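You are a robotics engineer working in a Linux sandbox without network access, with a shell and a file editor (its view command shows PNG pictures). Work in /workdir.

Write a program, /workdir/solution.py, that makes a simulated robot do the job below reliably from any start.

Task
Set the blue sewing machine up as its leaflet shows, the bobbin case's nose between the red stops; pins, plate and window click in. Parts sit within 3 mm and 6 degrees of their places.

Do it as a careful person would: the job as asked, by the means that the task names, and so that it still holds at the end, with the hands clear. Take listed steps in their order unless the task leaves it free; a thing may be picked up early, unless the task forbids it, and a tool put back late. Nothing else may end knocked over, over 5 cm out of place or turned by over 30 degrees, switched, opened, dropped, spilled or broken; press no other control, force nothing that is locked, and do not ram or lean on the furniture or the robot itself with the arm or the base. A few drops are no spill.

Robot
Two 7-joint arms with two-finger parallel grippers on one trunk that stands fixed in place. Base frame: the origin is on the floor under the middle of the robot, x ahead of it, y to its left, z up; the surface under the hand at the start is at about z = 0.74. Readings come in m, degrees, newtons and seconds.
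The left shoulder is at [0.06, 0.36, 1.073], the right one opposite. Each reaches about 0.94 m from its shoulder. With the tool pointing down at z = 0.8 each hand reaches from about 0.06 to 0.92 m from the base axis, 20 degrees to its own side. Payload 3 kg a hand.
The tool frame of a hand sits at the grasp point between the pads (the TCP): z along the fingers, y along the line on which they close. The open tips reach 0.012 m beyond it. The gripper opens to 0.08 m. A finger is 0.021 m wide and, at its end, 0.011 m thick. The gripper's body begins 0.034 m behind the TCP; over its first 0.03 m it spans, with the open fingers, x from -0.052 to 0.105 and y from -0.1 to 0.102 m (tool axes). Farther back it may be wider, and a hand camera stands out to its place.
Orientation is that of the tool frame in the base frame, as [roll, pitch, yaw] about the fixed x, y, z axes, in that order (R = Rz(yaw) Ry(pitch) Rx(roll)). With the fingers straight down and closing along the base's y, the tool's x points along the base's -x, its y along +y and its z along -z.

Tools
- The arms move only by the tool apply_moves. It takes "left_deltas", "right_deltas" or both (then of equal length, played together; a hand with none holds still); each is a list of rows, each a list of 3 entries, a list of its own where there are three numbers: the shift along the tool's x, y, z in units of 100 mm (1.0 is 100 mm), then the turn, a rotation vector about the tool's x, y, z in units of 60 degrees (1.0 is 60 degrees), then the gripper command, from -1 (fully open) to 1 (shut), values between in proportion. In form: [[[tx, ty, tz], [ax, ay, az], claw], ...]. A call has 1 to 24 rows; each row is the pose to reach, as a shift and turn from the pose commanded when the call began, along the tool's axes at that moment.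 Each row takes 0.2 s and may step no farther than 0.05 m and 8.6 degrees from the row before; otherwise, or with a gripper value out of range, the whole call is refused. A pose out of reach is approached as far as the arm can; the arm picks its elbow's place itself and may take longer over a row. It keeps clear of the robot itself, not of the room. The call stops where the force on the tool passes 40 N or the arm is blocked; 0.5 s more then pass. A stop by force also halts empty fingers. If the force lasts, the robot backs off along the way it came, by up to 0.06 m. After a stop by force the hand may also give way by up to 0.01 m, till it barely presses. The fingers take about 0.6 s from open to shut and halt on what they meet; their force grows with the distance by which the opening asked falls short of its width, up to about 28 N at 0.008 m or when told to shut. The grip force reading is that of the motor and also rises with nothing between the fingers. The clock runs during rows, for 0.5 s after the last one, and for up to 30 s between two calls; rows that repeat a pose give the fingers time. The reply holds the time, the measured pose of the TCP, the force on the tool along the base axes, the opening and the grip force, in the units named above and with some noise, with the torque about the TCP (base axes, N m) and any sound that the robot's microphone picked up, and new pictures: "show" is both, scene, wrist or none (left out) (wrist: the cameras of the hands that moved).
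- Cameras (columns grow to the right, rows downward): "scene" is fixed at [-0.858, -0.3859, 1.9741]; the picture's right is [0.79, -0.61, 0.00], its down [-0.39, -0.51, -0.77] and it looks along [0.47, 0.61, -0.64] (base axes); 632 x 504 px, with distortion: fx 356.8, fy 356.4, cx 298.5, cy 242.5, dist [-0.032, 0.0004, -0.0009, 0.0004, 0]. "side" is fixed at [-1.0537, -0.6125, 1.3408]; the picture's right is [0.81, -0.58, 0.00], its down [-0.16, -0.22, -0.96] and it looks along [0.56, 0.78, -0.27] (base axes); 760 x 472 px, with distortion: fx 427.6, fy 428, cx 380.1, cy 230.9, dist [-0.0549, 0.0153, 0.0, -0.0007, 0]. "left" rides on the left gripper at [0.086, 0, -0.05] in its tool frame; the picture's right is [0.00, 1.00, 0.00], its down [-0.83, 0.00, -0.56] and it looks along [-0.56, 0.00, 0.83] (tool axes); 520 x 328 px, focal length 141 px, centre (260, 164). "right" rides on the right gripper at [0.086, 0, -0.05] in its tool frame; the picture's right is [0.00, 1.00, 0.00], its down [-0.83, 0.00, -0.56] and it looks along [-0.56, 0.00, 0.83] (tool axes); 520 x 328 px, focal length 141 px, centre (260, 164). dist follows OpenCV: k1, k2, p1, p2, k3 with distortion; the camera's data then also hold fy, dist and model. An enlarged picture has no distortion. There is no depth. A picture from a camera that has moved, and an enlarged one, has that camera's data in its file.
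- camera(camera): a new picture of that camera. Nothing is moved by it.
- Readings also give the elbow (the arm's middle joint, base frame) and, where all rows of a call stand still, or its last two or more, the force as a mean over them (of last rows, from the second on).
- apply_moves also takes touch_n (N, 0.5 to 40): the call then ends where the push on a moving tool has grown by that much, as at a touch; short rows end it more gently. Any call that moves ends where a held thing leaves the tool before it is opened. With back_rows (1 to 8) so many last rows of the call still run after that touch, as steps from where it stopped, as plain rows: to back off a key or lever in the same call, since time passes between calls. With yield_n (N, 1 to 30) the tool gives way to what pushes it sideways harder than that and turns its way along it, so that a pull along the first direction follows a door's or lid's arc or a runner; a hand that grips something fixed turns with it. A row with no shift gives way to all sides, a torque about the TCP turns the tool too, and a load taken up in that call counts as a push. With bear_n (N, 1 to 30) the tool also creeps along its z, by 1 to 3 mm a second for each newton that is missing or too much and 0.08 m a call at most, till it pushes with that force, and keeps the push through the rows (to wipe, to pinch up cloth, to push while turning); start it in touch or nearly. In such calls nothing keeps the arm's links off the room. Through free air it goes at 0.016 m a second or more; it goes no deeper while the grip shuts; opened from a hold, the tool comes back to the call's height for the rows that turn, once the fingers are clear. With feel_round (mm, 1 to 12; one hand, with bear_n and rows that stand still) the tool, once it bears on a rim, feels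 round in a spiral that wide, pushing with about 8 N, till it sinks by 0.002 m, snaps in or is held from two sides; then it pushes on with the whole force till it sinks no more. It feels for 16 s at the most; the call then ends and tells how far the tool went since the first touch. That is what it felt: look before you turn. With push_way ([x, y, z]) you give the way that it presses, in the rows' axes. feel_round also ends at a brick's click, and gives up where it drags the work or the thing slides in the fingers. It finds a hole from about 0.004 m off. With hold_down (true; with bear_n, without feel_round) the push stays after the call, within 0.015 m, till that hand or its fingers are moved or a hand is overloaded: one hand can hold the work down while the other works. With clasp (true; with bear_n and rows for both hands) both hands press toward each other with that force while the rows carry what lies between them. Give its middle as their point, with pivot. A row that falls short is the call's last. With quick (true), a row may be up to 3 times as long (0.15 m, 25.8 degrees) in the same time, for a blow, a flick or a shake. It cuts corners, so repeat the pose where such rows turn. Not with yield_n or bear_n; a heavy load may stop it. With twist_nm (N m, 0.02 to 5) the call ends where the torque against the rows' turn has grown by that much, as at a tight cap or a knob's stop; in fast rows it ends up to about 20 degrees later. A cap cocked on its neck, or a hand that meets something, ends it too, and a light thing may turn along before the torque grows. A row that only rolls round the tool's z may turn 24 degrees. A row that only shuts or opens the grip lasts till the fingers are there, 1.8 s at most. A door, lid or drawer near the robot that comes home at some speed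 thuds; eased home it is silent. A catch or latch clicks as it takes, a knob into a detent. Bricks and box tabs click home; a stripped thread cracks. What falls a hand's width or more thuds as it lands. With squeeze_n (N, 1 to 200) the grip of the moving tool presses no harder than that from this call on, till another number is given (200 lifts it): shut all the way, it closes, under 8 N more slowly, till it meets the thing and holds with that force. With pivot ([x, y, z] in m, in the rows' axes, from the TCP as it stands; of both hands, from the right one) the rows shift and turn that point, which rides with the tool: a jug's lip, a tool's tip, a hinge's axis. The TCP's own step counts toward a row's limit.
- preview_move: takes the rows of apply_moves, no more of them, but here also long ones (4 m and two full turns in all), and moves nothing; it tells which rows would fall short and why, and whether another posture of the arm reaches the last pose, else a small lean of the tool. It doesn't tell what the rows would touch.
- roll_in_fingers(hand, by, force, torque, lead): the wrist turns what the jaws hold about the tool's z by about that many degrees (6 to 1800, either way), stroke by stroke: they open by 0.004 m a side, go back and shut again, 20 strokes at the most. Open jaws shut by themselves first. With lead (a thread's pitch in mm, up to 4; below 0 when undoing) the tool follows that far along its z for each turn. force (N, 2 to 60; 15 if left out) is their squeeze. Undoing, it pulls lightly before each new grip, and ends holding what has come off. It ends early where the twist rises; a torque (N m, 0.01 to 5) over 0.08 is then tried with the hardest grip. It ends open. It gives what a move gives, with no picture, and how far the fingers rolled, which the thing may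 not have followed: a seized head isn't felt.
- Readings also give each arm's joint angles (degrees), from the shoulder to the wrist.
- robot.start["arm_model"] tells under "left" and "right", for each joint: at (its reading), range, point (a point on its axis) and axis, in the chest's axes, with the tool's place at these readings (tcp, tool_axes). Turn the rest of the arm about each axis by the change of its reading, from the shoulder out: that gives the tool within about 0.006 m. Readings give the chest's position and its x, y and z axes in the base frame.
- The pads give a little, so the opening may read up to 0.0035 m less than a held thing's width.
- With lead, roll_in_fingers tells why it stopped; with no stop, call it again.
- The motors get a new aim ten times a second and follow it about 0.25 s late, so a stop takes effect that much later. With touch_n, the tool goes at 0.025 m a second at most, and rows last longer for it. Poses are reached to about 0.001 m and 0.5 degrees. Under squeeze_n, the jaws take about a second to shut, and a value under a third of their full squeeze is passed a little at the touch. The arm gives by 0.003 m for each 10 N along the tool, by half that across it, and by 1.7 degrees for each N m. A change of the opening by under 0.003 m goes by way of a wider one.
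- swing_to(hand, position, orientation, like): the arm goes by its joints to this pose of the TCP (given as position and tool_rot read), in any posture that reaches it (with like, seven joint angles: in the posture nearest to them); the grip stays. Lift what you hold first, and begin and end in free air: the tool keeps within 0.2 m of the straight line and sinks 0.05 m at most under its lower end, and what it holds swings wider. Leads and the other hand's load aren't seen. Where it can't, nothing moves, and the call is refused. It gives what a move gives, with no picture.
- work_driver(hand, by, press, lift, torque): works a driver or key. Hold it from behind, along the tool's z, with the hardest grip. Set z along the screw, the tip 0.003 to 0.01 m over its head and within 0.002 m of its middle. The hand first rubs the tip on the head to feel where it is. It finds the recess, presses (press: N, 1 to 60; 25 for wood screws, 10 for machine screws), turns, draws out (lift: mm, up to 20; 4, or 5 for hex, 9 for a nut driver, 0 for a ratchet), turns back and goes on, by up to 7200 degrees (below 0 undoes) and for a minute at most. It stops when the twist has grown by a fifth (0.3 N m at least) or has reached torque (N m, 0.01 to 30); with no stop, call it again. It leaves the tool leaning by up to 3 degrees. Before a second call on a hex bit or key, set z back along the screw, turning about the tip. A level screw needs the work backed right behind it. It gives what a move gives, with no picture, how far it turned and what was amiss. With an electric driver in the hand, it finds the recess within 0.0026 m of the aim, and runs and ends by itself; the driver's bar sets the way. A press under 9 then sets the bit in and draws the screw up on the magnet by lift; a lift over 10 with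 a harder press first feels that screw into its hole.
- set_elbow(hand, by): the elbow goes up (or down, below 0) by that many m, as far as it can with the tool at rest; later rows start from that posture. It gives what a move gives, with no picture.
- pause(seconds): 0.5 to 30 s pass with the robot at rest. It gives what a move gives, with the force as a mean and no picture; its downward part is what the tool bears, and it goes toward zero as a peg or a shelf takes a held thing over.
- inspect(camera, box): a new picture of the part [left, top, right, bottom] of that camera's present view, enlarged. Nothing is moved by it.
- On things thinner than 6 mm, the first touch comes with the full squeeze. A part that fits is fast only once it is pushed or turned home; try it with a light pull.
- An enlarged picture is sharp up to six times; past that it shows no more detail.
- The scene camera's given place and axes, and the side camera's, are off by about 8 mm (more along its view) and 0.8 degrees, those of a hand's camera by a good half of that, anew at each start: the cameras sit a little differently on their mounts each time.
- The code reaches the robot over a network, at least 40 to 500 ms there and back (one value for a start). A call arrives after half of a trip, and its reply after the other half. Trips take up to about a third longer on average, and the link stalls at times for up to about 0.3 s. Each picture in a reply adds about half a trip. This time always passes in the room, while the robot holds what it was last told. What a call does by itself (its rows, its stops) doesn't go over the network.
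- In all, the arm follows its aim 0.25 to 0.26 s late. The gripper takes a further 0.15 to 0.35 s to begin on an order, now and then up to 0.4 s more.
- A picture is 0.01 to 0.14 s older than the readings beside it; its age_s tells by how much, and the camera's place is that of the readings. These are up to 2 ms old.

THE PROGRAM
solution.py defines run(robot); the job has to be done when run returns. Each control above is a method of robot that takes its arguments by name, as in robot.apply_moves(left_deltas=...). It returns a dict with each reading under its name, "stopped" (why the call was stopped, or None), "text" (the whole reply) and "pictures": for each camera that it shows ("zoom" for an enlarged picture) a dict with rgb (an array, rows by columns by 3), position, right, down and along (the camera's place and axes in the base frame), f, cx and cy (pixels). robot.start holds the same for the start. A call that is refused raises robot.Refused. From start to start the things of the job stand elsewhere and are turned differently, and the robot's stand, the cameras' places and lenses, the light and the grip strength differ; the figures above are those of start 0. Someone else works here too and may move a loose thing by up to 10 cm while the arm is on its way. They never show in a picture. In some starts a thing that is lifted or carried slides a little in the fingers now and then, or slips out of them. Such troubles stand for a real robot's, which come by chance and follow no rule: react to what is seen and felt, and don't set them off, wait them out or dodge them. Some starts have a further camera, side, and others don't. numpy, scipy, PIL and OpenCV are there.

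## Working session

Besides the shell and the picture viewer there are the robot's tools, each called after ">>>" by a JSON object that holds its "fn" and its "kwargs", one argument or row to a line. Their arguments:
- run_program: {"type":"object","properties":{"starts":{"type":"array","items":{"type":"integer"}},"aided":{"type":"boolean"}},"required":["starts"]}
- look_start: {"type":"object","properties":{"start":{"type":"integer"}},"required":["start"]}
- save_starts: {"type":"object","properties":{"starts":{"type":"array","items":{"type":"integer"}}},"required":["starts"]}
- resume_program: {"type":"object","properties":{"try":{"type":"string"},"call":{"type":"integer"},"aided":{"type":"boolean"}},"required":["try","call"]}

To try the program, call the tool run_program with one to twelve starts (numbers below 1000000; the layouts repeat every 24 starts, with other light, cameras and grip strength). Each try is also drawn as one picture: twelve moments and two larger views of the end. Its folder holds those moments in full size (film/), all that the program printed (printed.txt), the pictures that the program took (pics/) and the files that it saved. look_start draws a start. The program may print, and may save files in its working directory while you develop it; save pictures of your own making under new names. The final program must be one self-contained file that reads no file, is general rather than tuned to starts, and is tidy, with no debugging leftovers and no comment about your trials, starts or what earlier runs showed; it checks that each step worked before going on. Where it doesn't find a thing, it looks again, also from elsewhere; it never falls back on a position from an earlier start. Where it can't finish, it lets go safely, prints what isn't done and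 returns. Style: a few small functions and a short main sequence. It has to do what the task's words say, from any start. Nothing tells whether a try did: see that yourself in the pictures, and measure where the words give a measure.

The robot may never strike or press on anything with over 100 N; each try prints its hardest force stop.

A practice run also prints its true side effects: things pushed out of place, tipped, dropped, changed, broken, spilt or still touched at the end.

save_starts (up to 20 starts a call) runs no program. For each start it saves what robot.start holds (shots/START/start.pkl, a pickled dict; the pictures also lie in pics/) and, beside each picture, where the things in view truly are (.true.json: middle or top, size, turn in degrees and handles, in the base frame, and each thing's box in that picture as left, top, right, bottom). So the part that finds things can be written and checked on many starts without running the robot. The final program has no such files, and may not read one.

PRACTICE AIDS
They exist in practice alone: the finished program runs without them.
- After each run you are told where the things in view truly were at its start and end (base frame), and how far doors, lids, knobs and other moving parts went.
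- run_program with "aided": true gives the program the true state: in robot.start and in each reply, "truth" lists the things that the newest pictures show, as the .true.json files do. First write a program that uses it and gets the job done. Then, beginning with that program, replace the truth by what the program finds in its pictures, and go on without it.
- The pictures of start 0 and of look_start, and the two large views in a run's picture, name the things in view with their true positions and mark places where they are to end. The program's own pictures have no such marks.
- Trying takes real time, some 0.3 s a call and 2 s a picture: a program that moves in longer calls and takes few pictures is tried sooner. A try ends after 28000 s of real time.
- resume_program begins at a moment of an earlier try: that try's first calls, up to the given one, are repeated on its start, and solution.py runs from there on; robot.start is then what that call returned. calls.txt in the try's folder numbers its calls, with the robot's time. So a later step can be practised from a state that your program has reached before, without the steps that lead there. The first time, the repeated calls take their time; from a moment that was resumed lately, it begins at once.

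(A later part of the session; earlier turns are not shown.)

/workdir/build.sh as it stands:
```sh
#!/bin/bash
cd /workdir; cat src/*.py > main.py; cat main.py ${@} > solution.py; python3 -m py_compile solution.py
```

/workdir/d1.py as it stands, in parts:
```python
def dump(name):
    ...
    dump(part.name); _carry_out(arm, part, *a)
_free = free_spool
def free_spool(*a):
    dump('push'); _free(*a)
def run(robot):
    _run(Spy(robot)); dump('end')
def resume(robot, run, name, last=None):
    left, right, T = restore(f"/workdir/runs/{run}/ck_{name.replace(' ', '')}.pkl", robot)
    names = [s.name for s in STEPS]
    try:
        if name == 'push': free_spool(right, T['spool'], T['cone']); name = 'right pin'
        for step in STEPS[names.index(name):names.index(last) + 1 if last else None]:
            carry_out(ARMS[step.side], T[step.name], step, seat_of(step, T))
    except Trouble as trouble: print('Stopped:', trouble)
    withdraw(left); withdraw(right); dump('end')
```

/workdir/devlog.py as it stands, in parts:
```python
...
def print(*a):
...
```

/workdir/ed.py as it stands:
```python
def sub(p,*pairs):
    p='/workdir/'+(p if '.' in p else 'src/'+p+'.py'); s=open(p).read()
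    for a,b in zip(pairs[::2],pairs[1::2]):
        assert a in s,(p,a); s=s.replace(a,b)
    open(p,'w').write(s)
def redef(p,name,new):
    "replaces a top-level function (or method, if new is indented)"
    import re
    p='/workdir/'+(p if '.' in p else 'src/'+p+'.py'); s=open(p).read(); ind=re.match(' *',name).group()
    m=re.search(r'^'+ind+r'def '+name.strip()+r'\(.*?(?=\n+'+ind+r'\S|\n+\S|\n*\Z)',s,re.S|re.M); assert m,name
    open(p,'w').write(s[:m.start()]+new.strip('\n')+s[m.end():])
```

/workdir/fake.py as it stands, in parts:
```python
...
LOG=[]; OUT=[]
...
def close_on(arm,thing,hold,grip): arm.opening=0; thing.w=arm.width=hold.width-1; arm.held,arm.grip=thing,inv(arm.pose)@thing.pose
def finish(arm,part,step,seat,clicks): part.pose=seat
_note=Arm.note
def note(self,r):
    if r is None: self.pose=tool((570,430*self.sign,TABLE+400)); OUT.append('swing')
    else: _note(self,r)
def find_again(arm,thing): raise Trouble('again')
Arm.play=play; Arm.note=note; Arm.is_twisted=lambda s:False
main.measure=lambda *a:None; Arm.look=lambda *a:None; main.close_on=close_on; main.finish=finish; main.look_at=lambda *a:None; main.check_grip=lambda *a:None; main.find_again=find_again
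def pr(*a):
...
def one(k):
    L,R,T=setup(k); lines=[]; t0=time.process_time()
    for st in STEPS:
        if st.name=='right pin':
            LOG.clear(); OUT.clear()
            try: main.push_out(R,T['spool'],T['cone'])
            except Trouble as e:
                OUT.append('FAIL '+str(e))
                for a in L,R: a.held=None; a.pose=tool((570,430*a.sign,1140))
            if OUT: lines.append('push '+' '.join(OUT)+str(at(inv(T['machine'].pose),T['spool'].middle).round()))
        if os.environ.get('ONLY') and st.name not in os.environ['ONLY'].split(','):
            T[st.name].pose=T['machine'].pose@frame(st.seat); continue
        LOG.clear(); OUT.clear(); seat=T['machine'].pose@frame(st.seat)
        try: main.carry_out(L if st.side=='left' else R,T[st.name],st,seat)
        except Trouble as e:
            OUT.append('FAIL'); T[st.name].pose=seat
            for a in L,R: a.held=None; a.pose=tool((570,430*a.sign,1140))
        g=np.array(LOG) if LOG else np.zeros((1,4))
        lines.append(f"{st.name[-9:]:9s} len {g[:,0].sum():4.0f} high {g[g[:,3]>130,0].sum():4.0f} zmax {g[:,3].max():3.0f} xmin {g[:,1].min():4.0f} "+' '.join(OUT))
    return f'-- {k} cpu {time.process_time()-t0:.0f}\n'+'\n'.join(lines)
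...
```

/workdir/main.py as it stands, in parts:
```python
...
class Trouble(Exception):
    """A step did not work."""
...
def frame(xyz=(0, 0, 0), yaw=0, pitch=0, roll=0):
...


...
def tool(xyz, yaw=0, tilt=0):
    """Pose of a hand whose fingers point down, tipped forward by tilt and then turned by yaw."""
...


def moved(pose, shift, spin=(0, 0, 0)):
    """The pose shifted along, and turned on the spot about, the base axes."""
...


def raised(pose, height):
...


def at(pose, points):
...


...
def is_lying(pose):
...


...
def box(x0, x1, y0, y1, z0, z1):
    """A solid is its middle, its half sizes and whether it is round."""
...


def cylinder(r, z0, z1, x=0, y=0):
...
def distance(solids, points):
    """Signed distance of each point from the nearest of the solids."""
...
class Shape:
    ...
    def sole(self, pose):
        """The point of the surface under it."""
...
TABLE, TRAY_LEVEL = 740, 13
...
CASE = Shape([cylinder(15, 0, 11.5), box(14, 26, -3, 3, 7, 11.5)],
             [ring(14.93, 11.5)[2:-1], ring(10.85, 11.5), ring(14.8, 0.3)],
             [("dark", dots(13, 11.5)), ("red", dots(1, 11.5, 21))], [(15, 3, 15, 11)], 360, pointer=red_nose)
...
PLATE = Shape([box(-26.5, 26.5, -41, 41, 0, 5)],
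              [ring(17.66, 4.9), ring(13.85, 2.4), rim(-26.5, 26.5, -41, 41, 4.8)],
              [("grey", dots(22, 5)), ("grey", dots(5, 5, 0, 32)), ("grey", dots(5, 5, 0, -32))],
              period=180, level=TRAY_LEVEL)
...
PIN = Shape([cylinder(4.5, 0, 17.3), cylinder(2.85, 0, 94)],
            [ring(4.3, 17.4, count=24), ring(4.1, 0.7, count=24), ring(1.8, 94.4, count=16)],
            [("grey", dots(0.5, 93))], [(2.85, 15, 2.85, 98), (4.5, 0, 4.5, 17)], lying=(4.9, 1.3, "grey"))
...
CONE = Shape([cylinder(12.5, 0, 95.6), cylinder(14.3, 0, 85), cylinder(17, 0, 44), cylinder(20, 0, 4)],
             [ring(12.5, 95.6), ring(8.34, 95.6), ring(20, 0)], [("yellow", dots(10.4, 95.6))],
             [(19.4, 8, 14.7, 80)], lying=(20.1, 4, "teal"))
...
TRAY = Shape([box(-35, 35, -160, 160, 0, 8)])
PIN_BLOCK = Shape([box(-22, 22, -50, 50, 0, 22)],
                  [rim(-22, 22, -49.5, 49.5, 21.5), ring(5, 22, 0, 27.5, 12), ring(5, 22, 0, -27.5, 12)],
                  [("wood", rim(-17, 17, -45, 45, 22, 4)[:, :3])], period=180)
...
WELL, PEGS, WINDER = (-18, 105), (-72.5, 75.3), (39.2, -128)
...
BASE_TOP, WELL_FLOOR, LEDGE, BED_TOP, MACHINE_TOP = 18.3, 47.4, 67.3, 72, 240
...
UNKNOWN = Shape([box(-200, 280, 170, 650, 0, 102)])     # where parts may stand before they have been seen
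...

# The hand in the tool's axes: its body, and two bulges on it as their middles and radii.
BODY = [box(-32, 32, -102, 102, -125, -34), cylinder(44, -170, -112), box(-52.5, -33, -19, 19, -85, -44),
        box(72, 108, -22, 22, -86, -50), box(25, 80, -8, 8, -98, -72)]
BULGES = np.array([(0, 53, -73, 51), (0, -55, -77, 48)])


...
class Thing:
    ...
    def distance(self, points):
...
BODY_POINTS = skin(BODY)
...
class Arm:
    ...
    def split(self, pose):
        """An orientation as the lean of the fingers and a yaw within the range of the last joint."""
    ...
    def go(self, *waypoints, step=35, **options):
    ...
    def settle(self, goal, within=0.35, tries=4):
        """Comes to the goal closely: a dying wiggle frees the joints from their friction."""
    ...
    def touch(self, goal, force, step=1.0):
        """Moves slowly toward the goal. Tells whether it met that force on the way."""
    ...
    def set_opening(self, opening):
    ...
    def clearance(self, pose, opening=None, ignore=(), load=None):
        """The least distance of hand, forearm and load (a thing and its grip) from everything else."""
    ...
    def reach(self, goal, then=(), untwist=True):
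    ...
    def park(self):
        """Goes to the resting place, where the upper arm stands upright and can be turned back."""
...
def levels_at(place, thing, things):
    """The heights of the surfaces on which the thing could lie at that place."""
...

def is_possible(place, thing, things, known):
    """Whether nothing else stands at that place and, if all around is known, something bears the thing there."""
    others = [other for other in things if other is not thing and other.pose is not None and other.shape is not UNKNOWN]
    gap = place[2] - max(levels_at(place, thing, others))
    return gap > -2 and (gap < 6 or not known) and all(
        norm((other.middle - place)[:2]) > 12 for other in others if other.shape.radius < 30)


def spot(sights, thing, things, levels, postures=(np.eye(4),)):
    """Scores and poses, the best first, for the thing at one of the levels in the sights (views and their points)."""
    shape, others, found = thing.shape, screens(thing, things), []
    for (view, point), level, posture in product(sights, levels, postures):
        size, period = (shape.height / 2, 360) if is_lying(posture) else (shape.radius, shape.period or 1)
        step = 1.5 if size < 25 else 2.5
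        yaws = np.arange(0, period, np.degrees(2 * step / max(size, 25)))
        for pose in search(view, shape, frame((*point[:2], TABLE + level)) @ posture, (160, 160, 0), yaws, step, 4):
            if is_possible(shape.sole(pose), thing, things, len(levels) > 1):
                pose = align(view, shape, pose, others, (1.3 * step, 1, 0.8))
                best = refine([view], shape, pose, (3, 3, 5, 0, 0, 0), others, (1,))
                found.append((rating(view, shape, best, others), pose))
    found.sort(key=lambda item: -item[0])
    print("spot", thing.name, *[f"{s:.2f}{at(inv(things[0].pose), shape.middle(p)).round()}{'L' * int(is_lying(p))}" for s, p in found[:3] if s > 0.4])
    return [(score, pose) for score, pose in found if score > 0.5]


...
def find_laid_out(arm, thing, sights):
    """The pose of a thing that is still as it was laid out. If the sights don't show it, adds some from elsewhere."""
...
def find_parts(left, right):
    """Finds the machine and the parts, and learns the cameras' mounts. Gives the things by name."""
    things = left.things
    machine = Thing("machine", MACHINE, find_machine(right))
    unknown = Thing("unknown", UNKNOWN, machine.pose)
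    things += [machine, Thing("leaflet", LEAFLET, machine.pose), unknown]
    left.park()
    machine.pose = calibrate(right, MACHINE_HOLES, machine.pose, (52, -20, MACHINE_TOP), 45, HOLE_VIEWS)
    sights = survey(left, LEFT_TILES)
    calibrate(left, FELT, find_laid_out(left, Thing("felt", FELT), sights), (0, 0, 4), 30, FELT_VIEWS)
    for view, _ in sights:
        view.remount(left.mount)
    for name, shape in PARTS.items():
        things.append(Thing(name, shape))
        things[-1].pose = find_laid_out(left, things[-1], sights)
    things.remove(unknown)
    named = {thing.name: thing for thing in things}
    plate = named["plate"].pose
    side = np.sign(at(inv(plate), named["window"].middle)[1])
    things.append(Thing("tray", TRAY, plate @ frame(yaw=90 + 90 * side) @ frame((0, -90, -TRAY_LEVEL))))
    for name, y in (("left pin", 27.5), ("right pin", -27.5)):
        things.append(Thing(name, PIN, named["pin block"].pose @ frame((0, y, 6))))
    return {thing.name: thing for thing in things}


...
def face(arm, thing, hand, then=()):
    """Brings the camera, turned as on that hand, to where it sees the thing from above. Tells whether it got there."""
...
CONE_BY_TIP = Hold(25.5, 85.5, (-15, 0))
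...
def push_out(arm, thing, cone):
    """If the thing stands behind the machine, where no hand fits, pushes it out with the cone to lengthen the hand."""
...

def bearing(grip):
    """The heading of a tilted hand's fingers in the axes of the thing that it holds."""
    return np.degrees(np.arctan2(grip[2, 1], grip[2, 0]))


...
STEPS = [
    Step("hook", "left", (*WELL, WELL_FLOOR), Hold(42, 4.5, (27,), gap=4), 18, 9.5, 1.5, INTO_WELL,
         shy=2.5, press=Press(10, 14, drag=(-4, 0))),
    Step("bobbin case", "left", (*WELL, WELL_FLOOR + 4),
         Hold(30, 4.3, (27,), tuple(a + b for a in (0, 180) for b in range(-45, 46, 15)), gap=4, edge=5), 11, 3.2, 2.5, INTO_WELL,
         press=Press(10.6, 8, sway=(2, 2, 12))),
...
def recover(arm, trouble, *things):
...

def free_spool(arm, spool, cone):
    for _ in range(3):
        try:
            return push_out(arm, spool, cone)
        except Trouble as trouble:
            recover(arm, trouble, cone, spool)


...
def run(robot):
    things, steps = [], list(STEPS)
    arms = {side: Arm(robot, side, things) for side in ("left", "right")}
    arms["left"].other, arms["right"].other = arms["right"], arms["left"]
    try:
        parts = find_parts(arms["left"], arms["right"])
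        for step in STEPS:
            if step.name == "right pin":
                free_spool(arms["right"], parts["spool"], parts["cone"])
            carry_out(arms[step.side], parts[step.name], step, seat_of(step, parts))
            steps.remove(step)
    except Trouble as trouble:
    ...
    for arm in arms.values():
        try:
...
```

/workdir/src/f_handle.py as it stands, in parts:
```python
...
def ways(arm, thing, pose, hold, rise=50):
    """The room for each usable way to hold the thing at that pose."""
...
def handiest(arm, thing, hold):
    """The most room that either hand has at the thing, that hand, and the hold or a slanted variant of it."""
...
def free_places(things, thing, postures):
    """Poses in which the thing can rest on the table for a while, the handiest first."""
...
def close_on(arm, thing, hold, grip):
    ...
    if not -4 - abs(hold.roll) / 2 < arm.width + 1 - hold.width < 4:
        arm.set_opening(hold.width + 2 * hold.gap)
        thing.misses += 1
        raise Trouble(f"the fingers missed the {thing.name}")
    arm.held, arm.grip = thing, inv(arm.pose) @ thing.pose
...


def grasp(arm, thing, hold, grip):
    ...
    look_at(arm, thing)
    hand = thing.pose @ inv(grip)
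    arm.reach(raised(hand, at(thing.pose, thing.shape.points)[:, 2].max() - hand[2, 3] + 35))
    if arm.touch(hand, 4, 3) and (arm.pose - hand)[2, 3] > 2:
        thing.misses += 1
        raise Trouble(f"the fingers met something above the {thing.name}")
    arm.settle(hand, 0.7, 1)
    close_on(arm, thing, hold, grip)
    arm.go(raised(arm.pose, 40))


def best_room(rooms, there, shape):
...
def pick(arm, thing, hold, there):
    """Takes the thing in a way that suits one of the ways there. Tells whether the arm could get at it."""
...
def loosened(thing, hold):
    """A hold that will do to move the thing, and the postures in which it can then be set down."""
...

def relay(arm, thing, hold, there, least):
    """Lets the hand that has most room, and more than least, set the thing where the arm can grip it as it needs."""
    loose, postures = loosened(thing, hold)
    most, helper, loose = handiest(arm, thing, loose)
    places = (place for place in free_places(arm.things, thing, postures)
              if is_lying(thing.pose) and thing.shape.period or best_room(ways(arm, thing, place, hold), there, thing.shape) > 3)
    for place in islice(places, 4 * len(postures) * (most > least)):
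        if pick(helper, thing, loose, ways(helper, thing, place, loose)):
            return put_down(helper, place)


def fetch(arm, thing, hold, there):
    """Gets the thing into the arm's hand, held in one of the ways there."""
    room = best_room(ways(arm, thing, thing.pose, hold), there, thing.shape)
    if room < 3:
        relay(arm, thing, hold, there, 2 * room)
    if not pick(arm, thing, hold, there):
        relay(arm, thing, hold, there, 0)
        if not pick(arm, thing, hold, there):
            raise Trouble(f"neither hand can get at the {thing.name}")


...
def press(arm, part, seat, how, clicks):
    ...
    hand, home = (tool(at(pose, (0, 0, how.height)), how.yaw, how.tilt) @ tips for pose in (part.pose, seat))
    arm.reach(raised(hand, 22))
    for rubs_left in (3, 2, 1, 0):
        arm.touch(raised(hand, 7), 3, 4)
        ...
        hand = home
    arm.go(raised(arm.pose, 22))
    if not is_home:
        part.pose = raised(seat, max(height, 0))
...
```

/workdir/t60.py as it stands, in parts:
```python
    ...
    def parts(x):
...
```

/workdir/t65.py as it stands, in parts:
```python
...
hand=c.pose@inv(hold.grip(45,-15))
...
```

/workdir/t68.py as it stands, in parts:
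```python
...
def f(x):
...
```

```bash
cd /workdir; cat >> t68.py <<'P'
print('----')
base=distance([box(-31.6, 31.6, -103, 100, -108, -34), box(-52, -30, -19, 19, -84, -44.5), box(80, 108, -15, 15, -86, -57)],Q).min(1)
def gap(x):
    B=x.reshape(-1,3); c=np.c_[0*B[:,0],B[:,:2]]; return np.minimum(base,(norm(Q[:,:,None]-c,axis=3)-B[:,2]).min((1,2)))
for x0 in ([55,-78,54, 25,-95,56, -5,-112,56, -35,-115,54, -55,-80,50, 0,-170,42.],[55,-78,54, 35,-100,56, -20,-115,56, -55,-80,50, 0,-170,42.]):
  r=least_squares(f,np.array(x0),loss='soft_l1')
  print(r.x.reshape(-1,3).round(1)); g=f(r.x); print(np.percentile(abs(g),[50,90]))
  print(*[f'{c.round()}{gg:.1f}{"h" if h else ""}' for c,gg,h in zip(C,g,hit) if abs(gg)>2.5])
P
python3 t68.py | sed -n '/----/,$p'
```

```text
----
[[  53.7  -78.9   54.6]
 [  26.1  -96.5   55.2]
 [  -2.9 -115.5   55.9]
 [ -23.6 -113.    54.7]
 [ -52.9  -83.7   52.8]
 [  -6.4 -170.9   39.3]]
[0.21 1.55]
[ 43. -65. -59.]-3.2 [-46. -50. -60.]-2.9 [-38. -34. -56.]-3.9h [ 42. -35. -59.]-2.5 [ 98.  -0. -54.]3.0h [-38.  19. -51.]-2.8h [ 43.  36. -60.]-6.6 [ 43.  66. -52.]-4.7h [ 43.  81. -60.]-2.6 [-53. -30. -91.]2.6h [ -46.  -29. -151.]3.3h [  -8.  -30. -177.]-15.8 [ -47.  -14. -150.]2.6h [ -40.  -13. -190.]4.8h [ -43.    2. -171.]3.6h [ -42.    2. -191.]7.3h [ -34.   32. -154.]3.9h [ -17.   82. -139.]10.9h [ -39.   93. -121.]13.3h [ -30.   99. -137.]22.4h [   7.  -80. -128.]-3.0 [  50.  -32. -121.]-4.0h
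[[  54.   -78.4   54.4]
 [  27.9  -98.9   55.8]
 [ -15.  -117.    56.5]
 [ -52.7  -83.8   52.9]
 [  -6.3 -171.1   39.3]]
[0.17 1.81]
[ 43. -65. -59.]-3.2 [-46. -50. -60.]-3.0 [-38. -34. -56.]-4.0h [ 42. -35. -59.]-2.6 [ 98.  -0. -54.]3.0h [-38.  19. -51.]-2.8h [ 43.  36. -60.]-6.4 [ 43.  66. -52.]-4.7h [ 43.  81. -60.]-2.6 [ -48.  -56. -120.]4.8h [-53. -30. -91.]3.7h [  -8.  -30. -177.]-15.8 [ -40.  -13. -190.]4.8h [-53.  -0. -92.]2.7h [ -43.    2. -171.]3.6h [ -42.    2. -191.]7.3h [ -50.   15. -134.]2.9h [ -40.   16. -152.]3.2h [ -34.   32. -154.]6.5h [  -6.   32. -177.]-2.5 [ -28.   55. -137.]-3.9h [ -17.   82. -139.]10.8h [ -39.   93. -121.]13.3h [ -30.   99. -137.]22.9h [   7.  -80. -128.]-3.1 [  50.  -32. -121.]-4.3h [ 49. -16. -92.]-2.7h
```

```bash
cd /workdir; cat > e7.py <<'P'
from ed import *
sub('b_shapes','''# The hand in the tool's axes: its body, and two bulges on it as their middles and radii.
BODY = [box(-32, 32, -102, 102, -125, -34), cylinder(44, -170, -112), box(-52.5, -33, -19, 19, -85, -44),
        box(72, 108, -22, 22, -86, -50), box(25, 80, -8, 8, -98, -72)]
BULGES = np.array([(0, 53, -73, 51), (0, -55, -77, 48)])
''','''# The hand in the tool's axes: its body with the camera, and the body's bulges as their middles and radii.
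BODY = [box(-32, 32, -103, 101, -110, -34), box(-52.5, -33, -19, 19, -85, -44), box(72, 108, -20, 20, -88, -52)]
BULGES = np.array([(0, 54, -79, 54.5), (0, 26, -97, 55), (0, -3, -115, 56), (0, -24, -113, 55), (0, -53, -84, 53),
                   (0, 0, -165, 46)])
''')
# tray first; window only on something
sub('e_find','''def is_possible(place, thing, things, known):
    """Whether nothing else stands at that place and, if all around is known, something bears the thing there."""
    others = [other for other in things if other is not thing and other.pose is not None and other.shape is not UNKNOWN]
    gap = place[2] - max(levels_at(place, thing, others))
    return gap > -2 and (gap < 6 or not known) and all(
''','''def is_possible(place, thing, things):
    """Whether nothing else stands at that place and, once the tray is known, something bears the thing there."""
    others = [other for other in things if other is not thing and other.pose is not None and other.shape is not UNKNOWN]
    gap = place[2] - max(levels_at(place, thing, others))
    return gap > -2 and (gap < 6 or all(other.shape is not TRAY for other in others)) and all(
''','is_possible(shape.sole(pose), thing, things, len(levels) > 1)','is_possible(shape.sole(pose), thing, things)',
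'''        things[-1].pose = find_laid_out(left, things[-1], sights)
    things.remove(unknown)
    named = {thing.name: thing for thing in things}
    plate = named["plate"].pose
    side = np.sign(at(inv(plate), named["window"].middle)[1])
    things.append(Thing("tray", TRAY, plate @ frame(yaw=90 + 90 * side) @ frame((0, -90, -TRAY_LEVEL))))
    for name, y in (("left pin", 27.5), ("right pin", -27.5)):
        things.append(Thing(name, PIN, named["pin block"].pose @ frame((0, y, 6))))
''','''        things[-1].pose = pose = find_laid_out(left, things[-1], sights)
        if shape is PLATE:      # It lies at one end of the tray, with the felts at the other.
            side = np.sign(at(inv(pose), things[-2].middle)[1])
            things.append(Thing("tray", TRAY, pose @ frame(yaw=90 + 90 * side) @ frame((0, -90, -TRAY_LEVEL))))
        if shape is PIN_BLOCK:
            things += [Thing(name, PIN, pose @ frame((0, y, 6))) for name, y in (("left pin", 27.5), ("right pin", -27.5))]
    things.remove(unknown)
''')
# press from a little nearer to the robot
sub('f_handle','''    arm.reach(raised(hand, 22))
    for rubs_left''','''    arm.reach(moved(hand, (-3, 0, 20)))
    for rubs_left''','''    arm.go(raised(arm.pose, 22))
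    if not is_home''','''    arm.go(raised(arm.pose, 8), moved(arm.pose, (-3, 0, 20)))
    if not is_home''')
# misses
sub('f_handle','''        arm.set_opening(hold.width + 2 * hold.gap)
        thing.misses += 1
''','''        arm.set_opening(hold.width + 2 * hold.gap)
''','''    hand = thing.pose @ inv(grip)
    arm.reach(raised(hand, at(thing.pose, thing.shape.points)[:, 2].max() - hand[2, 3] + 35))
    if arm.touch(hand, 4, 3) and (arm.pose - hand)[2, 3] > 2:
        thing.misses += 1
        raise Trouble(f"the fingers met something above the {thing.name}")
    arm.settle(hand, 0.7, 1)
    close_on(arm, thing, hold, grip)
''','''    hand = thing.pose @ inv(grip)
    thing.misses += 1
    arm.reach(raised(hand, at(thing.pose, thing.shape.points)[:, 2].max() - hand[2, 3] + 35))
    if arm.touch(hand, 4, 3) and (arm.pose - hand)[2, 3] > 2:
        raise Trouble(f"the fingers met something above the {thing.name}")
    arm.settle(hand, 0.7, 1)
    close_on(arm, thing, hold, grip)
    thing.misses -= 1
''')
# relay with a predicate; clear the well
sub('f_handle','''def relay(arm, thing, hold, there, least):
    """Lets the hand that has most room, and more than least, set the thing where the arm can grip it as it needs."""
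    loose, postures = loosened(thing, hold)
    most, helper, loose = handiest(arm, thing, loose)
    places = (place for place in free_places(arm.things, thing, postures)
              if is_lying(thing.pose) and thing.shape.period or best_room(ways(arm, thing, place, hold), there, thing.shape) > 3)
    for place in islice(places, 4 * len(postures) * (most > least)):
''','''def relay(arm, thing, hold, suits, least=0):
    """Lets the hand that has most room, if that is more than least, move the thing to a place that suits."""
    loose, postures = loosened(thing, hold)
    most, helper, loose = handiest(arm, thing, loose)
    for place in islice(filter(suits, free_places(arm.things, thing, postures)), 4 * len(postures) * (most > least)):
''','''    room = best_room(ways(arm, thing, thing.pose, hold), there, thing.shape)
    if room < 3:
        relay(arm, thing, hold, there, 2 * room)
    if not pick(arm, thing, hold, there):
        relay(arm, thing, hold, there, 0)
''','''    def room_at(place):
        return best_room(ways(arm, thing, place, hold), there, thing.shape)

    def suits(place):
        return is_lying(thing.pose) and thing.shape.period or room_at(place) > 3

    if not suits(thing.pose) or is_lying(thing.pose):
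        relay(arm, thing, hold, suits, 2 * room_at(thing.pose))
    if not pick(arm, thing, hold, there):
        relay(arm, thing, hold, suits)
''')
P
python3 e7.py; grep -n "room < 3\|suits(thing.pose)" src/f_handle.py; ./build.sh devlog.py d1.py; python3 t65.py
```

```text
233:    if not suits(thing.pose) or is_lying(thing.pose):
536
0 2.6
10 -1.2
20 -3.2
35 -3.5
50 -3.5
4.998086112843525 {(135, -50, (0, 0, 0)): np.float64(0.07334371886943244)}
hook [-2.2, -1.0, 2.3, 2.3, 2.3] body [[('machine', 2.3), ('cone', -2.2)], [('machine', 2.3), ('cone', -1.0)], [('machine', 2.3), ('cone', 15.0)]]
bobbin case [-2.2, 2.3, 2.3, 2.3, 2.3] body [[('machine', 2.3), ('cone', -2.2)], [('machine', 2.3), ('cone', 3.6)], [('machine', 2.3), ('cone', 19.6)]]
wound bobbin [1.0, 2.3, 2.3, 2.3, 1.8] body [[('machine', 2.3), ('cone', 1.0)], [('machine', 2.3), ('cone', 7.0)], [('machine', 2.3), ('cone', 23.0)]]
plate [2.3, 2.3, 2.3, 2.3, -1.3] body [[('machine', 2.3), ('cone', 7.9)], [('machine', 2.3), ('cone', 13.9)], [('machine', 2.3), ('cone', 29.9)]]
window [7.5, 10.6, 10.6, 6.2, 1.9] body [[('machine', 10.6), ('cone', 11.1)], [('machine', 10.6), ('cone', 17.1)], [('machine', 7.0), ('cone', 33.1)]]
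attachment [10.2, 15.9, 21.2, 29.7, 37.1] body [[('machine', 34.8), ('cone', 39.4)], [('machine', 40.3), ('cone', 43.4)], [('machine', 51.6), ('cone', 54.8)]]
```

```bash
cd /workdir; cat > e7.py <<'P'
from ed import *
sub('f_handle','''    if not suits(thing.pose) or is_lying(thing.pose):
        relay(arm, thing, hold, suits, 2 * room_at(thing.pose))
''','''    if (room := room_at(thing.pose)) < 3:
        relay(arm, thing, hold, suits, 2 * room)
''','''def bearing(grip):''','''def clear_well(arm, cone):
    """If the cone stands where the hand has to be for the work in the well, moves it away."""
    hand = at(tool(at(arm.things[0].pose, (*WELL, WELL_FLOOR + 20)), 0, 27), BODY_POINTS)

    def suits(place, gap=50):
        return distance(CONE.solids, at(inv(place), hand)).min() > gap

    if not suits(cone.pose, 8):
        relay(arm, cone, CONE_BY_TIP, suits)


def bearing(grip):''')
sub('h_main','''def free_spool(arm, spool, cone):
    for _ in range(3):
        try:
            return push_out(arm, spool, cone)
        except Trouble as trouble:
            recover(arm, trouble, cone, spool)
''','''def prepare(action, arm, *things):
    """Does something to the things that makes a later step possible; tries again if it goes wrong."""
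    for _ in range(3):
        try:
            return action(arm, *things)
        except Trouble as trouble:
            recover(arm, trouble, *things[::-1])
''','''        for step in STEPS:
            if step.name == "right pin":
                free_spool(arms["right"], parts["spool"], parts["cone"])
''','''        prepare(clear_well, arms["left"], parts["cone"])
        for step in STEPS:
            if step.name == "right pin":
                prepare(push_out, arms["right"], parts["spool"], parts["cone"])
''')
sub('d1.py','''_free = free_spool
def free_spool(*a):
    dump('push'); _free(*a)
''','''_free = prepare
def prepare(*a):
    dump('push' if a[0] is push_out else 'clear'); _free(*a)
''',"free_spool(right, T['spool'], T['cone'])","prepare(push_out, right, T['spool'], T['cone'])")
sub('fake.py','''def finish(arm,part,step,seat,clicks): part.pose=seat
''','''def finish(arm,part,step,seat,clicks):
    part.pose=seat; how=step.press
    if how:
        arm.other.park(); arm.opening=how.opening; tips = frame((-10.5 * min(how.tilt / 15, 1), 0, -12)); home=tool(at(seat, (0, 0, how.height)), how.yaw, how.tilt) @ tips
        arm.reach(moved(home,(-3,0,20))); g=min(arm.clearance(raised(home,u),how.opening,[part]) for u in (0,10))
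        if g<2: OUT.append(f'press{g:.1f}')
    if part.shape is CASE and not face(arm,part,arm.pose): OUT.append('noface')
''','''    for st in STEPS:
        if st.name=='right pin':''','''    LOG.clear(); OUT.clear(); main.clear_well(L,T['cone'])
    if OUT: lines.append('clear '+' '.join(OUT)+str(at(inv(T['machine'].pose),T['cone'].middle).round()))
    for st in STEPS:
        if st.name=='right pin':''','''        lines.append(f"{st.name[-9:]:9s} len''','''        if os.environ.get('ALL') or any(o[0] not in 'lr' or float(o.split(':')[1])<3 for o in OUT) or len(OUT)>(1 if st.side=='left' else 2): lines.append(f"{st.name[-9:]:9s} len''')
P
python3 e7.py; ./build.sh devlog.py d1.py; (OMP_NUM_THREADS=1 timeout 570 python3 fake.py 16 12 1 4 17 18 14 21 > fake.out 2>&1); cat fake.out | cut -c1-260
```

```text
-- 16 cpu 103
clear l75/0:12[-150.  210.   48.]
bbin case len  556 high   60 zmax 150 xmin  -82 l-30/0:12 l0/27:6
window    len  488 high    0 zmax 112 xmin -101 l0/27:2
push r0/-15:12 S17[147, -10, -9] S19[160, -17, -7] S19[159, -16, -7] S18[171, -22, -5] S19[180, -13, 3] S12[189, -19, 2][ 95. 197.  28.]
re bobbin len 1023 high  482 zmax 280 xmin -121 r225/-35:12 press2.0
-- 12 cpu 146
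bbin case len  445 high    0 zmax 110 xmin  -70 r135/-45:4 l0/27:5
window    len  454 high    0 zmax 112 xmin  -75 l0/27:2
ttachment len  739 high    0 zmax  52 xmin -155 l90/27:7 l270/0:12
push l60/0:12 r90/-15:12 S8[175, -10, -2] S5[176, -17, -2] S5[176, -16, -2] S0[177, -22, -1] S1[177, -23, 6] S-5[179, -25, 6] S-4[180, -17, -11][111. 186.  28.]
re bobbin len  999 high  474 zmax 280 xmin -121 r225/-35:8 press2.0
-- 1 cpu 98
window    len  496 high    0 zmax  94 xmin  -97 l0/27:2
push r345/-15:10 S14[134, -10, -19] S17[146, -17, -16] S24[162, -6, 1] S25[176, -14, 2] S26[175, -13, 2] S18[181, -17, 2][ 95. 197.  28.]
re bobbin len  998 high  479 zmax 280 xmin -120 r90/-35:12 press2.0
-- 4 cpu 97
bbin case len  444 high    0 zmax 110 xmin  -87 l-45/15:11 l0/27:5
window    len  479 high    0 zmax  94 xmin  -39 l0/27:2
push l0/0:12 r90/-15:12 S25[182, -11, 7] S19[179, -16, 8] S16[181, -11, 13] S9[183, -13, 14] S9[168, -18, -15] S10[178, -21, -14][ 95. 197.  28.]
re bobbin len  991 high  474 zmax 280 xmin -121 r180/-35:12 press2.0
-- 17 cpu 82
window    len  478 high    0 zmax 112 xmin  -69 l0/27:2
ttachment len  746 high    0 zmax  52 xmin -150 l270/40:9 l270/0:12
push l30/0:12 r90/-15:12 S20[167, -6, 3] S27[176, -12, 5] S27[175, -10, 6] S18[189, -10, 15][ 95. 197.  28.]
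re bobbin len  856 high  538 zmax 280 xmin -120 r90/-35:12 press2.0
-- 18 cpu 117
bbin case len  460 high    0 zmax 110 xmin  -88 l-45/15:11 l0/27:5
window    len  461 high    0 zmax  94 xmin -101 l180/27:1
push r150/-15:12 S29[166, -6, 8] S30[180, -10, 10] S30[180, -9, 10] S22[182, -10, 12] S19[177, -7, 16] S13[184, -7, 17] S19[179, -13, 0] S16[182, -18, -1][ 95. 197.  28.]
re bobbin len 1128 high 1019 zmax 295 xmin  -71 r105/-45:6 press2.0
-- 14 cpu 68
window    len  457 high    0 zmax 112 xmin  -73 l0/27:2
re bobbin len 1072 high  907 zmax 280 xmin -121 r135/-45:6 press2.0
-- 21 cpu 67
bbin case len  584 high    0 zmax 110 xmin -150 l-45/27:6 l0/27:12
window    len  513 high    0 zmax  94 xmin  -38 l0/27:2
re bobbin len 1012 high  475 zmax 280 xmin -120 r300/-35:12 press2.0
```

```bash
cd /workdir; sed -i 's/if g<2: OUT/if g<1.5: OUT/; s/float(o.split(":")\[1\])<3/float(o.split(":")[1])<3/' fake.py; (OMP_NUM_THREADS=1 nice nohup python3 fake.py 0 2 3 5 6 7 8 9 10 11 13 15 19 20 22 23 > fake.out 2>&1 &) ; grep -c "def run" solution.py
```

```text
2
```

>>> {"fn": "run_program", "kwargs": {
  "starts": [108,88,49]
}}

```text
start 108: the program ran to its end; ended at 1578 s after 749 calls; force stops 0; side effects: none; picture: runs/053_start108/film.png
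truly, at the start (base frame, m): rotary hook middle [0.615, 0.059, 0.746], turned 81.0 degrees; bobbin case middle [0.76, 0.032, 0.746], turned -90.0 degrees; wound bobbin middle [0.645, 0.207, 0.746], turned -124.0 degrees; bare bobbin middle [0.622, 0.288, 0.746], turned -91.0 degrees; flat-bed attachment middle [0.854, 0.296, 0.766], turned 108.0 degrees; spool felt middle [0.745, 0.184, 0.755], turned -91.0 degrees; spool felt middle [0.744, 0.114, 0.755], turned -91.0 degrees; sewing cone middle [0.637, 0.406, 0.788], turned 50.0 degrees; thread spool middle [0.857, -0.095, 0.768], turned 92.0 degrees; spool holder middle [0.58, 0.147, 0.746], turned 147.0 degrees; hook plate middle [0.746, 0.319, 0.755], turned -91.0 degrees; bobbin window middle [0.745, 0.239, 0.758], turned -91.0 degrees; spool pin middle [0.862, 0.144, 0.793], turned -101.0 degrees; spool pin middle [0.852, 0.09, 0.793], turned -101.0 degrees; blue sewing machine stitch dial middle [0.715, -0.312, 0.875], turned to 0.0 degrees (shut 0.0, open 240.0); blue sewing machine middle [0.708, -0.2, 0.869], turned -90.0 degrees
truly, at the end (base frame, m): rotary hook middle [0.69, -0.095, 0.793], turned 82.0 degrees; bobbin case middle [0.694, -0.095, 0.797], turned -93.0 degrees; wound bobbin middle [0.688, -0.094, 0.8], turned 177.0 degrees; bare bobbin middle [0.622, 0.288, 0.746], turned -91.0 degrees; flat-bed attachment middle [0.635, -0.124, 0.786], turned 90.0 degrees; spool felt middle [0.76, -0.26, 0.982], turned -151.0 degrees; spool felt middle [0.76, -0.18, 0.982], turned -166.0 degrees; sewing cone middle [0.639, 0.011, 0.788], turned -47.0 degrees; thread spool middle [0.839, -0.06, 0.768], turned 101.0 degrees; spool holder middle [0.58, 0.147, 0.746], turned 147.0 degrees; hook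 plate middle [0.69, -0.095, 0.81], turned -90.0 degrees; bobbin window middle [0.69, -0.095, 0.815], turned -90.0 degrees; spool pin middle [0.76, -0.26, 1.009], turned 104.0 degrees; spool pin middle [0.76, -0.18, 1.009], turned 119.0 degrees; blue sewing machine handwheel middle [0.758, -0.374, 0.925], turned to 0.0 degrees (shut 0.0, open 360.0); blue sewing machine stitch dial middle [0.715, -0.312, 0.875], turned to 0.0 degrees (shut 0.0, open 240.0)
truly, parts that move: blue sewing machine stitch dial turns from 0 (shut) to 240 (open) degrees: 0 at the start, 0 to 0 on the way, 0 at the end; blue sewing machine handwheel turns from 0 (shut) to 360 (open) degrees: 0 at the start, 0 to 0 on the way, 0 at the end
Stopped: the spool could not be fitted. Not fitted: spool, cone, bare bobbin, spool holder.

start 88: the program ran to its end; ended at 117 s after 93 calls; force stops 0; side effects: none; picture: runs/053_start88/film.png
truly, at the start (base frame, m): rotary hook middle [0.51, 0.028, 0.746], turned -134.0 degrees; bobbin case middle [0.58, 0.054, 0.746], turned -51.0 degrees; wound bobbin middle [0.522, 0.096, 0.746], turned 66.0 degrees; bare bobbin middle [0.568, 0.273, 0.746], turned -128.0 degrees; flat-bed attachment middle [0.802, 0.201, 0.766], turned -89.0 degrees; spool felt middle [0.696, 0.148, 0.755], turned -90.0 degrees; spool felt middle [0.695, 0.078, 0.755], turned -90.0 degrees; sewing cone middle [0.597, -0.035, 0.788], turned 21.0 degrees; thread spool middle [0.819, -0.09, 0.768], turned -120.0 degrees; spool holder middle [0.617, 0.181, 0.746], turned -40.0 degrees; hook plate middle [0.696, 0.283, 0.755], turned -90.0 degrees; bobbin window middle [0.696, 0.203, 0.758], turned -90.0 degrees; spool pin middle [0.792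, 0.04, 0.793], turned -92.0 degrees; spool pin middle [0.791, -0.015, 0.793], turned -92.0 degrees; blue sewing machine handwheel middle [0.708, -0.424, 0.925], turned to 0.0 degrees (shut 0.0, open 360.0); blue sewing machine stitch dial middle [0.665, -0.362, 0.875], turned to 0.0 degrees (shut 0.0, open 240.0)
truly, at the end (base frame, m): rotary hook middle [0.51, 0.028, 0.746], turned -134.0 degrees; bobbin case middle [0.58, 0.054, 0.746], turned -51.0 degrees; wound bobbin middle [0.522, 0.096, 0.746], turned 66.0 degrees; bare bobbin middle [0.568, 0.273, 0.746], turned -128.0 degrees; flat-bed attachment middle [0.802, 0.201, 0.766], turned -89.0 degrees; spool felt middle [0.696, 0.148, 0.755], turned -90.0 degrees; spool felt middle [0.695, 0.078, 0.755], turned -90.0 degrees; sewing cone middle [0.597, -0.035, 0.788], turned 21.0 degrees; thread spool middle [0.819, -0.09, 0.768], turned -120.0 degrees; spool holder middle [0.617, 0.181, 0.746], turned -40.0 degrees; hook plate middle [0.696, 0.283, 0.755], turned -90.0 degrees; bobbin window middle [0.696, 0.203, 0.758], turned -90.0 degrees; spool pin middle [0.792, 0.04, 0.793], turned -92.0 degrees; spool pin middle [0.791, -0.015, 0.793], turned -92.0 degrees; blue sewing machine handwheel middle [0.708, -0.424, 0.925], turned to 0.0 degrees (shut 0.0, open 360.0); blue sewing machine stitch dial middle [0.665, -0.362, 0.875], turned to 0.0 degrees (shut 0.0, open 240.0)
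truly, parts that move: blue sewing machine handwheel turns from 0 (shut) to 360 (open) degrees: 0 at the start, 0 to 0 on the way, 0 at the end; blue sewing machine stitch dial turns from 0 (shut) to 240 (open) degrees: 0 at the start, 0 to 0 on the way, 0 at the end
Stopped: the spool holder was not found. Not fitted: hook, bobbin case, wound bobbin, plate, window, attachment, right pin, left pin, left felt, right felt, spool, cone, bare bobbin, spool holder.

start 49: the program ran to its end; ended at 1091 s after 575 calls; force stops 0; side effects: none; picture: runs/053_start49/film.png
truly, at the start (base frame, m): rotary hook middle [0.535, -0.05, 0.746], turned -23.0 degrees; bobbin case middle [0.6, 0.031, 0.746], turned -67.0 degrees; wound bobbin middle [0.553, 0.161, 0.746], turned -88.0 degrees; bare bobbin middle [0.573, 0.209, 0.746], turned -14.0 degrees; flat-bed attachment middle [0.787, 0.21, 0.766], turned -87.0 degrees; spool felt middle [0.693, 0.119, 0.755], turned -91.0 degrees; spool felt middle [0.692, 0.049, 0.755], turned -91.0 degrees; sewing cone middle [0.554, 0.288, 0.788], turned 160.0 degrees; thread spool middle [0.831, -0.129, 0.768], turned 31.0 degrees; spool holder middle [0.52, 0.104, 0.746], turned 60.0 degrees; hook plate middle [0.696, 0.254, 0.755], turned -91.0 degrees; bobbin window middle [0.694, 0.174, 0.758], turned -91.0 degrees; spool pin middle [0.772, 0.046, 0.793], turned -87.0 degrees; spool pin middle [0.775, -0.009, 0.793], turned -87.0 degrees; blue sewing machine stitch dial middle [0.665, -0.412, 0.875], turned to 0.0 degrees (shut 0.0, open 240.0); blue sewing machine handwheel middle [0.708, -0.474, 0.925], turned to 0.0 degrees (shut 0.0, open 360.0)
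truly, at the end (base frame, m): rotary hook middle [0.639, -0.195, 0.793], turned -25.0 degrees; bobbin case middle [0.644, -0.195, 0.797], turned -89.0 degrees; wound bobbin middle [0.638, -0.195, 0.8], turned -113.0 degrees; bare bobbin middle [0.697, -0.428, 0.989], turned 76.0 degrees; flat-bed attachment middle [0.585, -0.225, 0.786], turned -90.0 degrees; spool felt middle [0.71, -0.36, 0.982], turned 164.0 degrees; spool felt middle [0.709, -0.281, 0.982], turned -122.0 degrees; sewing cone middle [0.709, -0.28, 1.032], turned 34.0 degrees; thread spool middle [0.71, -0.36, 1.012], turned -138.0 degrees; spool holder middle [0.71, -0.36, 1.046], turned -75.0 degrees; hook plate middle [0.64, -0.195, 0.81], turned -90.0 degrees; bobbin window middle [0.64, -0.195, 0.815], turned -90.0 degrees; spool pin middle [0.71, -0.28, 1.009], turned 58.0 degrees; spool pin middle [0.71, -0.36, 1.009], turned 58.0 degrees; blue sewing machine handwheel middle [0.708, -0.474, 0.925], turned to -0.0 degrees (shut 0.0, open 360.0); blue sewing machine stitch dial middle [0.665, -0.412, 0.875], turned to 0.0 degrees (shut 0.0, open 240.0)
truly, parts that move: blue sewing machine stitch dial turns from 0 (shut) to 240 (open) degrees: 0 at the start, 0 to 0 on the way, 0 at the end; blue sewing machine handwheel turns from 0 (shut) to 360 (open) degrees: 0 at the start, 0 to 0 on the way, -0 at the end
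```

```bash
cd /workdir; cat fake.out | grep -v "^window.*l[0-9]*/27:[12]$" | cut -c1-200; ./sm.sh 053 | cut -c1-420; cut -c1-150 runs/053_start88/log.txt | grep -v pic
```

```text
-- 0 cpu 47
-- 2 cpu 46
hook      len  536 high    0 zmax  83 xmin -110 l270/15:11 l240/27:12
-- 3 cpu 47
-- 5 cpu 39
bbin case len  542 high    0 zmax 110 xmin -100 l150/-27:8 l0/27:5
window    len  623 high    0 zmax  94 xmin -110 l0/-16:3 l0/27:11
-- 6 cpu 51
ttachment len  804 high    0 zmax  59 xmin -136 l270/-0:11 l270/0:12
-- 7 cpu 37
-- 8 cpu 44
bbin case len  508 high    0 zmax 110 xmin -110 l15/0:4 l0/27:9
-- 9 cpu 51
-- 10 cpu 39
bbin case len  432 high    0 zmax 110 xmin -150 l135/0:12 l0/27:8
plate     len  898 high  261 zmax 160 xmin -135 l0/0:6 l180/27:5
-- 11 cpu 41
bbin case len  485 high    0 zmax 110 xmin  -95 l135/-15:0 l0/27:5
-- 13 cpu 45
bbin case len  520 high    0 zmax 110 xmin -150 l150/-15:11 l0/27:4
-- 15 cpu 41
bbin case len  446 high    0 zmax 110 xmin  -95 l-45/15:11 l0/27:5
-- 19 cpu 41
bbin case len  630 high    0 zmax 110 xmin -150 r210/0:11 l0/27:7
-- 20 cpu 40
bbin case len  557 high    0 zmax 110 xmin -110 l15/15:5 l0/27:9
plate     len  839 high    0 zmax  94 xmin -150 l180/0:6 l0/27:12
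-- 22 cpu 37
-- 23 cpu 49
ttachment len  769 high    0 zmax  94 xmin -150 l90/-0:12 l270/0:12
-- 053_start49
clear      60 
hook       60 m(0.1,-0.8,0;0;0.93) h(0.2>0.4;0.1,-0.5,0.9) L(-1.9,-0.5,7.5) L(0.6,0.2,7.6) P(-0.1) 
bbin case  89 m(0,-0.8,0;1;0.89) h(0.5>0.4;0,0,0) L(0.2,0.2,2.8) P(-0.1) m(-0.6,0.4,0;1;0.71) 
nd bobbin 116 m(-0.1,0.1,0;0;0.85) h(0.3>0.3;0,0,0) L(-0.3,-0.4,8.1) L(3.6,-0.8,5.2) L(0,0.5,6) P(-0.1) 
plate     145 m(-0.4,-0.1,0;-0;0.97) h(0.1>0.1;0,0,0) L(-0.3,0,4.9) SNAP P(-0.6) 
window    171 m(0.1,-0.4,0;1;0.92) h(0.2>0.2;0,0,0) L(-0.2,-0.1,2) SNAP 
ttachment 191 m(1.5,-0.4,0;0;0.73) h(0.6>0.6;0,0,0) L(0.1,-0.7,5.9) P(0.1) 
push      219 m(-0.9,-0.1,0;-0;0.96) h(0.5>0.5;0,0,0) m(9,9,9;9;0.55) m(9,9,9;9;0.55) m(9,9,9;9;0.55) h(0.5>0.9;-1.6,1,-0.8) PUT 
right pin 264 m(-1.3,-0.8,0;0;0.86) h(0.4>0.4;0,0,0) h(0.5>0.7;0.8,-1.1,-1) L(0.5,-0.5,16.4) L(0.9,-0.8,2.5) L(0.5,-0.9,2.7) SNAP P(0.8) 
left pin  310 m(-1.1,-0.9,0;0;0.81) h(0.6>0.6;0,0,0) h(0.5>0.7;0.5,-0.8,-1.1) L(-0,-0.1,17) L(0.7,-0.7,4.2) SNAP P(0.4) 
left felt 354 m(-0.3,-0.4,0;0;0.9) h(0.4>0.6;0.1,-0.5,0.7) L(0.3,-0.3,33.4) m(0.3,0.1,0;0;0.86) 
ight felt 376 m(0.1,0.1,0;0;0.94) h(0.7>0.8;0.6,0,0.2) L(-0,-0.3,33.7) m(-0.2,-0.5,0;0;0.88) 
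spool     398 m(-0.9,-5.4,0;0;0.97) h(0.6>0.7;-0.5,0.2,0.2) PUT m(1,-0.9,0;0;0.99) h(0.8>0.8;0,0,0) L(0.2,0.1,0.2) m(-0.5,0.2,0;0;0.88) 
cone      441 m(1.3,-0.5,0;-0;0.99) h(0.8>0.8;0,0,0) L(-0.1,-0.3,4.7) L(-2.1,-2.7,3.8) L(-7.7,-0.1,2.8) L(-0.1,0,2.7) m(1.3,-1.6,0;0;0.97) !!the cone does not sit right. m(0.9,-1.9,0;0;0.96) m(0.3,0.3,0;0;0.97) h(0.9>0.9;0,0,0) L(-0.2,0.3,0.2) m(-0.3,0.2,0;0;0.97) 
re bobbin 496 m(-0.2,0.3,0;0;0.89) h(0.3>0.3;0,0,0) L(0.2,-0.1,14) L(-0.6,-0.3,0.2) P(-0.1) 
ol holder 526 m(0.7,-0.8,0;0;0.93) !!the spool holder slipped out of the fingers. s6.] 0.52[-124. 365. 6.] m(-0.6,0.7,0;0;0.92) m(0.6,-0.5,0;0;0.95) h(0.7>0.7;0,0,0) L(-0.5,-0.3,-0.5) m(0.3,0,0;0;0.89) 
end       575 
-- 053_start88
end        93 
-- 053_start108
clear      62 
hook       62 m(0.3,0.5,0;0;0.89) h(0.2>0.5;0.4,0.8,-0.2) L(-2.8,-0.4,9.6) L(0.4,-1,9.9) P(-0.2) 
bbin case  92 m(-0.2,-0.7,0;1;0.86) h(0.6>0.8;-0.2,-0.2,-1) PUT m(0.2,0.6,0;-0.5;0.9) h(0.5>0.5;0,0,0) L(0.1,-0.2,2.7) P(0.2) m(-0.8,0.6,0;-2;0.67) 
nd bobbin 140 m(0.2,-0.3,0;0;0.88) !!the fingers missed the wound bobbin. s0.47[ 24. 447. 28.]L m(-0.3,0.5,0;0;0.88) m(0.1,0.6,0;0;0.87) h(0.3>0.3;0,0,0) L(-0.6,0,3.7) P(0.1) 
plate     181 m(0.1,0.3,0;-0.1;0.96) h(0.6>0.6;0,0,0) L(0,-0.4,4.6) SNAP P(-0.5) 
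window    206 m(0.8,-1.9,0;-0;0.85) h(0.4>0.4;0,0,0) L(-0.3,-0,1.6) SNAP P(-0.1) 
ttachment 231 m(1.9,0.3,0;-0.1;0.73) h(0.3>0.4;0.3,-1.4,-1.1) L(1.2,-0.5,10.7) L(1.3,-1.7,4.7) P(-0.1) 
push      263 m(1.1,0.7,0;0;0.95) h(0.6>0.7;0.3,0.8,-1.2) PUT m(-0.8,-2.3,0;-0;0.95) h(0.9>0.9;0,0,0) m(0.9,-0.4,0;0;0.9) !!the right hand was stopped: stopped in row 2 (right hand): t h(0.9>0.9;0,0,0) PUT s48.] 0.45[-67. 214. 48.] m(-0.4,0.1,0;0;0.95) s28.] 0.45[149. 123. 14.]L m(0.2,0.1,0;0;0.97) m(-0.3,0.2,0;0;0.97) h(0.8>0.8;0,0,0) m(1.9,-5.2,0;0;0.9) m(0.6,-3.6,0;0;0.89) m(1.7,-3.9,0;0;0.9) m(1.2,-2.2,0;0;0.89) 
right pin 500 m(0,0.1,0;-0;0.85) h(0.5>0.5;0,0,0) h(0.7>0.7;0,0,0) L(0.2,-0.4,4.7) SNAP P(0.3) 
left pin  538 m(-0.2,0.6,0;-0;0.87) h(0.5>0.5;0,0,0) h(0.5>0.5;0,0,0) L(0,-0.2,6.2) SNAP L(-0.1,-0.5,0.5) 
left felt 577 m(0.7,0.4,0;0;0.9) h(0.6>0.7;0.7,-1.3,-0.2) PUT m(-2.1,1.9,0;0;0.99) h(0.5>0.8;-0.5,0.9,0.1) L(0.2,1.2,34.4) L(-0.1,-0.3,35) m(0,-0.6,0;-0;0.9) 
ight felt 618 m(-1,0.6,0;0;0.91) h(0.7>0.7;0,0,0) PUT m(-0,-0,0;-0;0.98) h(0.4>0.8;-0.2,0.7,0.4) L(-0.1,0.2,33.6) m(-0,-0.4,0;-0;0.87) 
spool     660 !!neither hand can get at the spool. sspot spool sspool 0.52[137. 143. 28.] m(-6.3,-2.2,0;0;0.98) !!neither hand can get at the spool. sspot spool s14.]L 0.46[138. 143. 28.] s28.] 0.42[143. 133. 14.]L m(-1,0.7,0;0;0.96) !!neither hand can get at the spool. sspool 0.52[109. 151. 14.]L m(9,9,9;9;0.62) sspool 0.45[181. 189. 14.]L sspool 0.89[132. 140. 28.] m(-1.4,0.5,0;0;0.95) !!neither hand can get at the
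end       749 
  mount 7 of 7 0.13
  mount 7 of 7 0.13
right 7 [ 3.74  0.16  2.11  0.04 -0.12  0.05] [ 657.89 -250.09  740.  ] 0.04
spot felt 0.92[ 40. 326.  15.] 0.92[ 40. 397.  15.] 0.88[ 40. 327.  15.]
  mount 7 of 7 0.18
  mount 7 of 7 0.18
left 7 [ 1.16  0.06 -0.71  0.36 -0.03 -0.1 ] [695.47  77.69 753.  ] 0.12
spot left felt 0.92[ 38. 327.  15.] 0.91[ 38. 398.  15.] 0.88[ 38. 328.  15.]
spot right felt 0.91[ 38. 398.  15.] 0.78[ 39. 397.  15.] 0.47[ 33. 401.  15.]
spot plate 0.95[ 39. 533.  16.] 0.83[ 40. 532.  16.] 0.58[ 31. 532.  16.]
spot cone 0.93[-60. 215.  48.] 0.57[-56. 214.  48.] 0.43[-68. 218.  48.]
spot attachment 0.95[144. 451.  26.] 0.60[142. 460.  26.] 0.55[128. 450.  26.]
spot pin block 0.79[134. 263.  11.] 0.40[162. 290.  11.]
spot bobbin case 0.82[-82. 301.   6.]
spot window 0.85[ 40. 452.  18.] 0.85[ 39. 452.  18.] 0.84[ 39. 453.  18.]
spot wound bobbin 0.77[-135.  344.    6.] 0.71[-135.  345.    6.]
spot hook 0.85[-148.  278.    6.] 0.65[-42. 431.   6.] 0.60[-146.  273.    6.]
spot bare bobbin 0.72[-39. 430.   6.] 0.69[-89. 522.   6.] 0.43[-35. 426.   6.]
spot spool holder
spot spool holder
spot spool holder 0.45[273. 246.   6.]
spot spool holder 0.45[273. 246.   6.]
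Stopped: the spool holder was not found. Not fitted: hook, bobbin case, wound bobbin, plate, window, attachment, right pin, left pin, left felt, right
== end: call 93, clock 117, cpu 18
```

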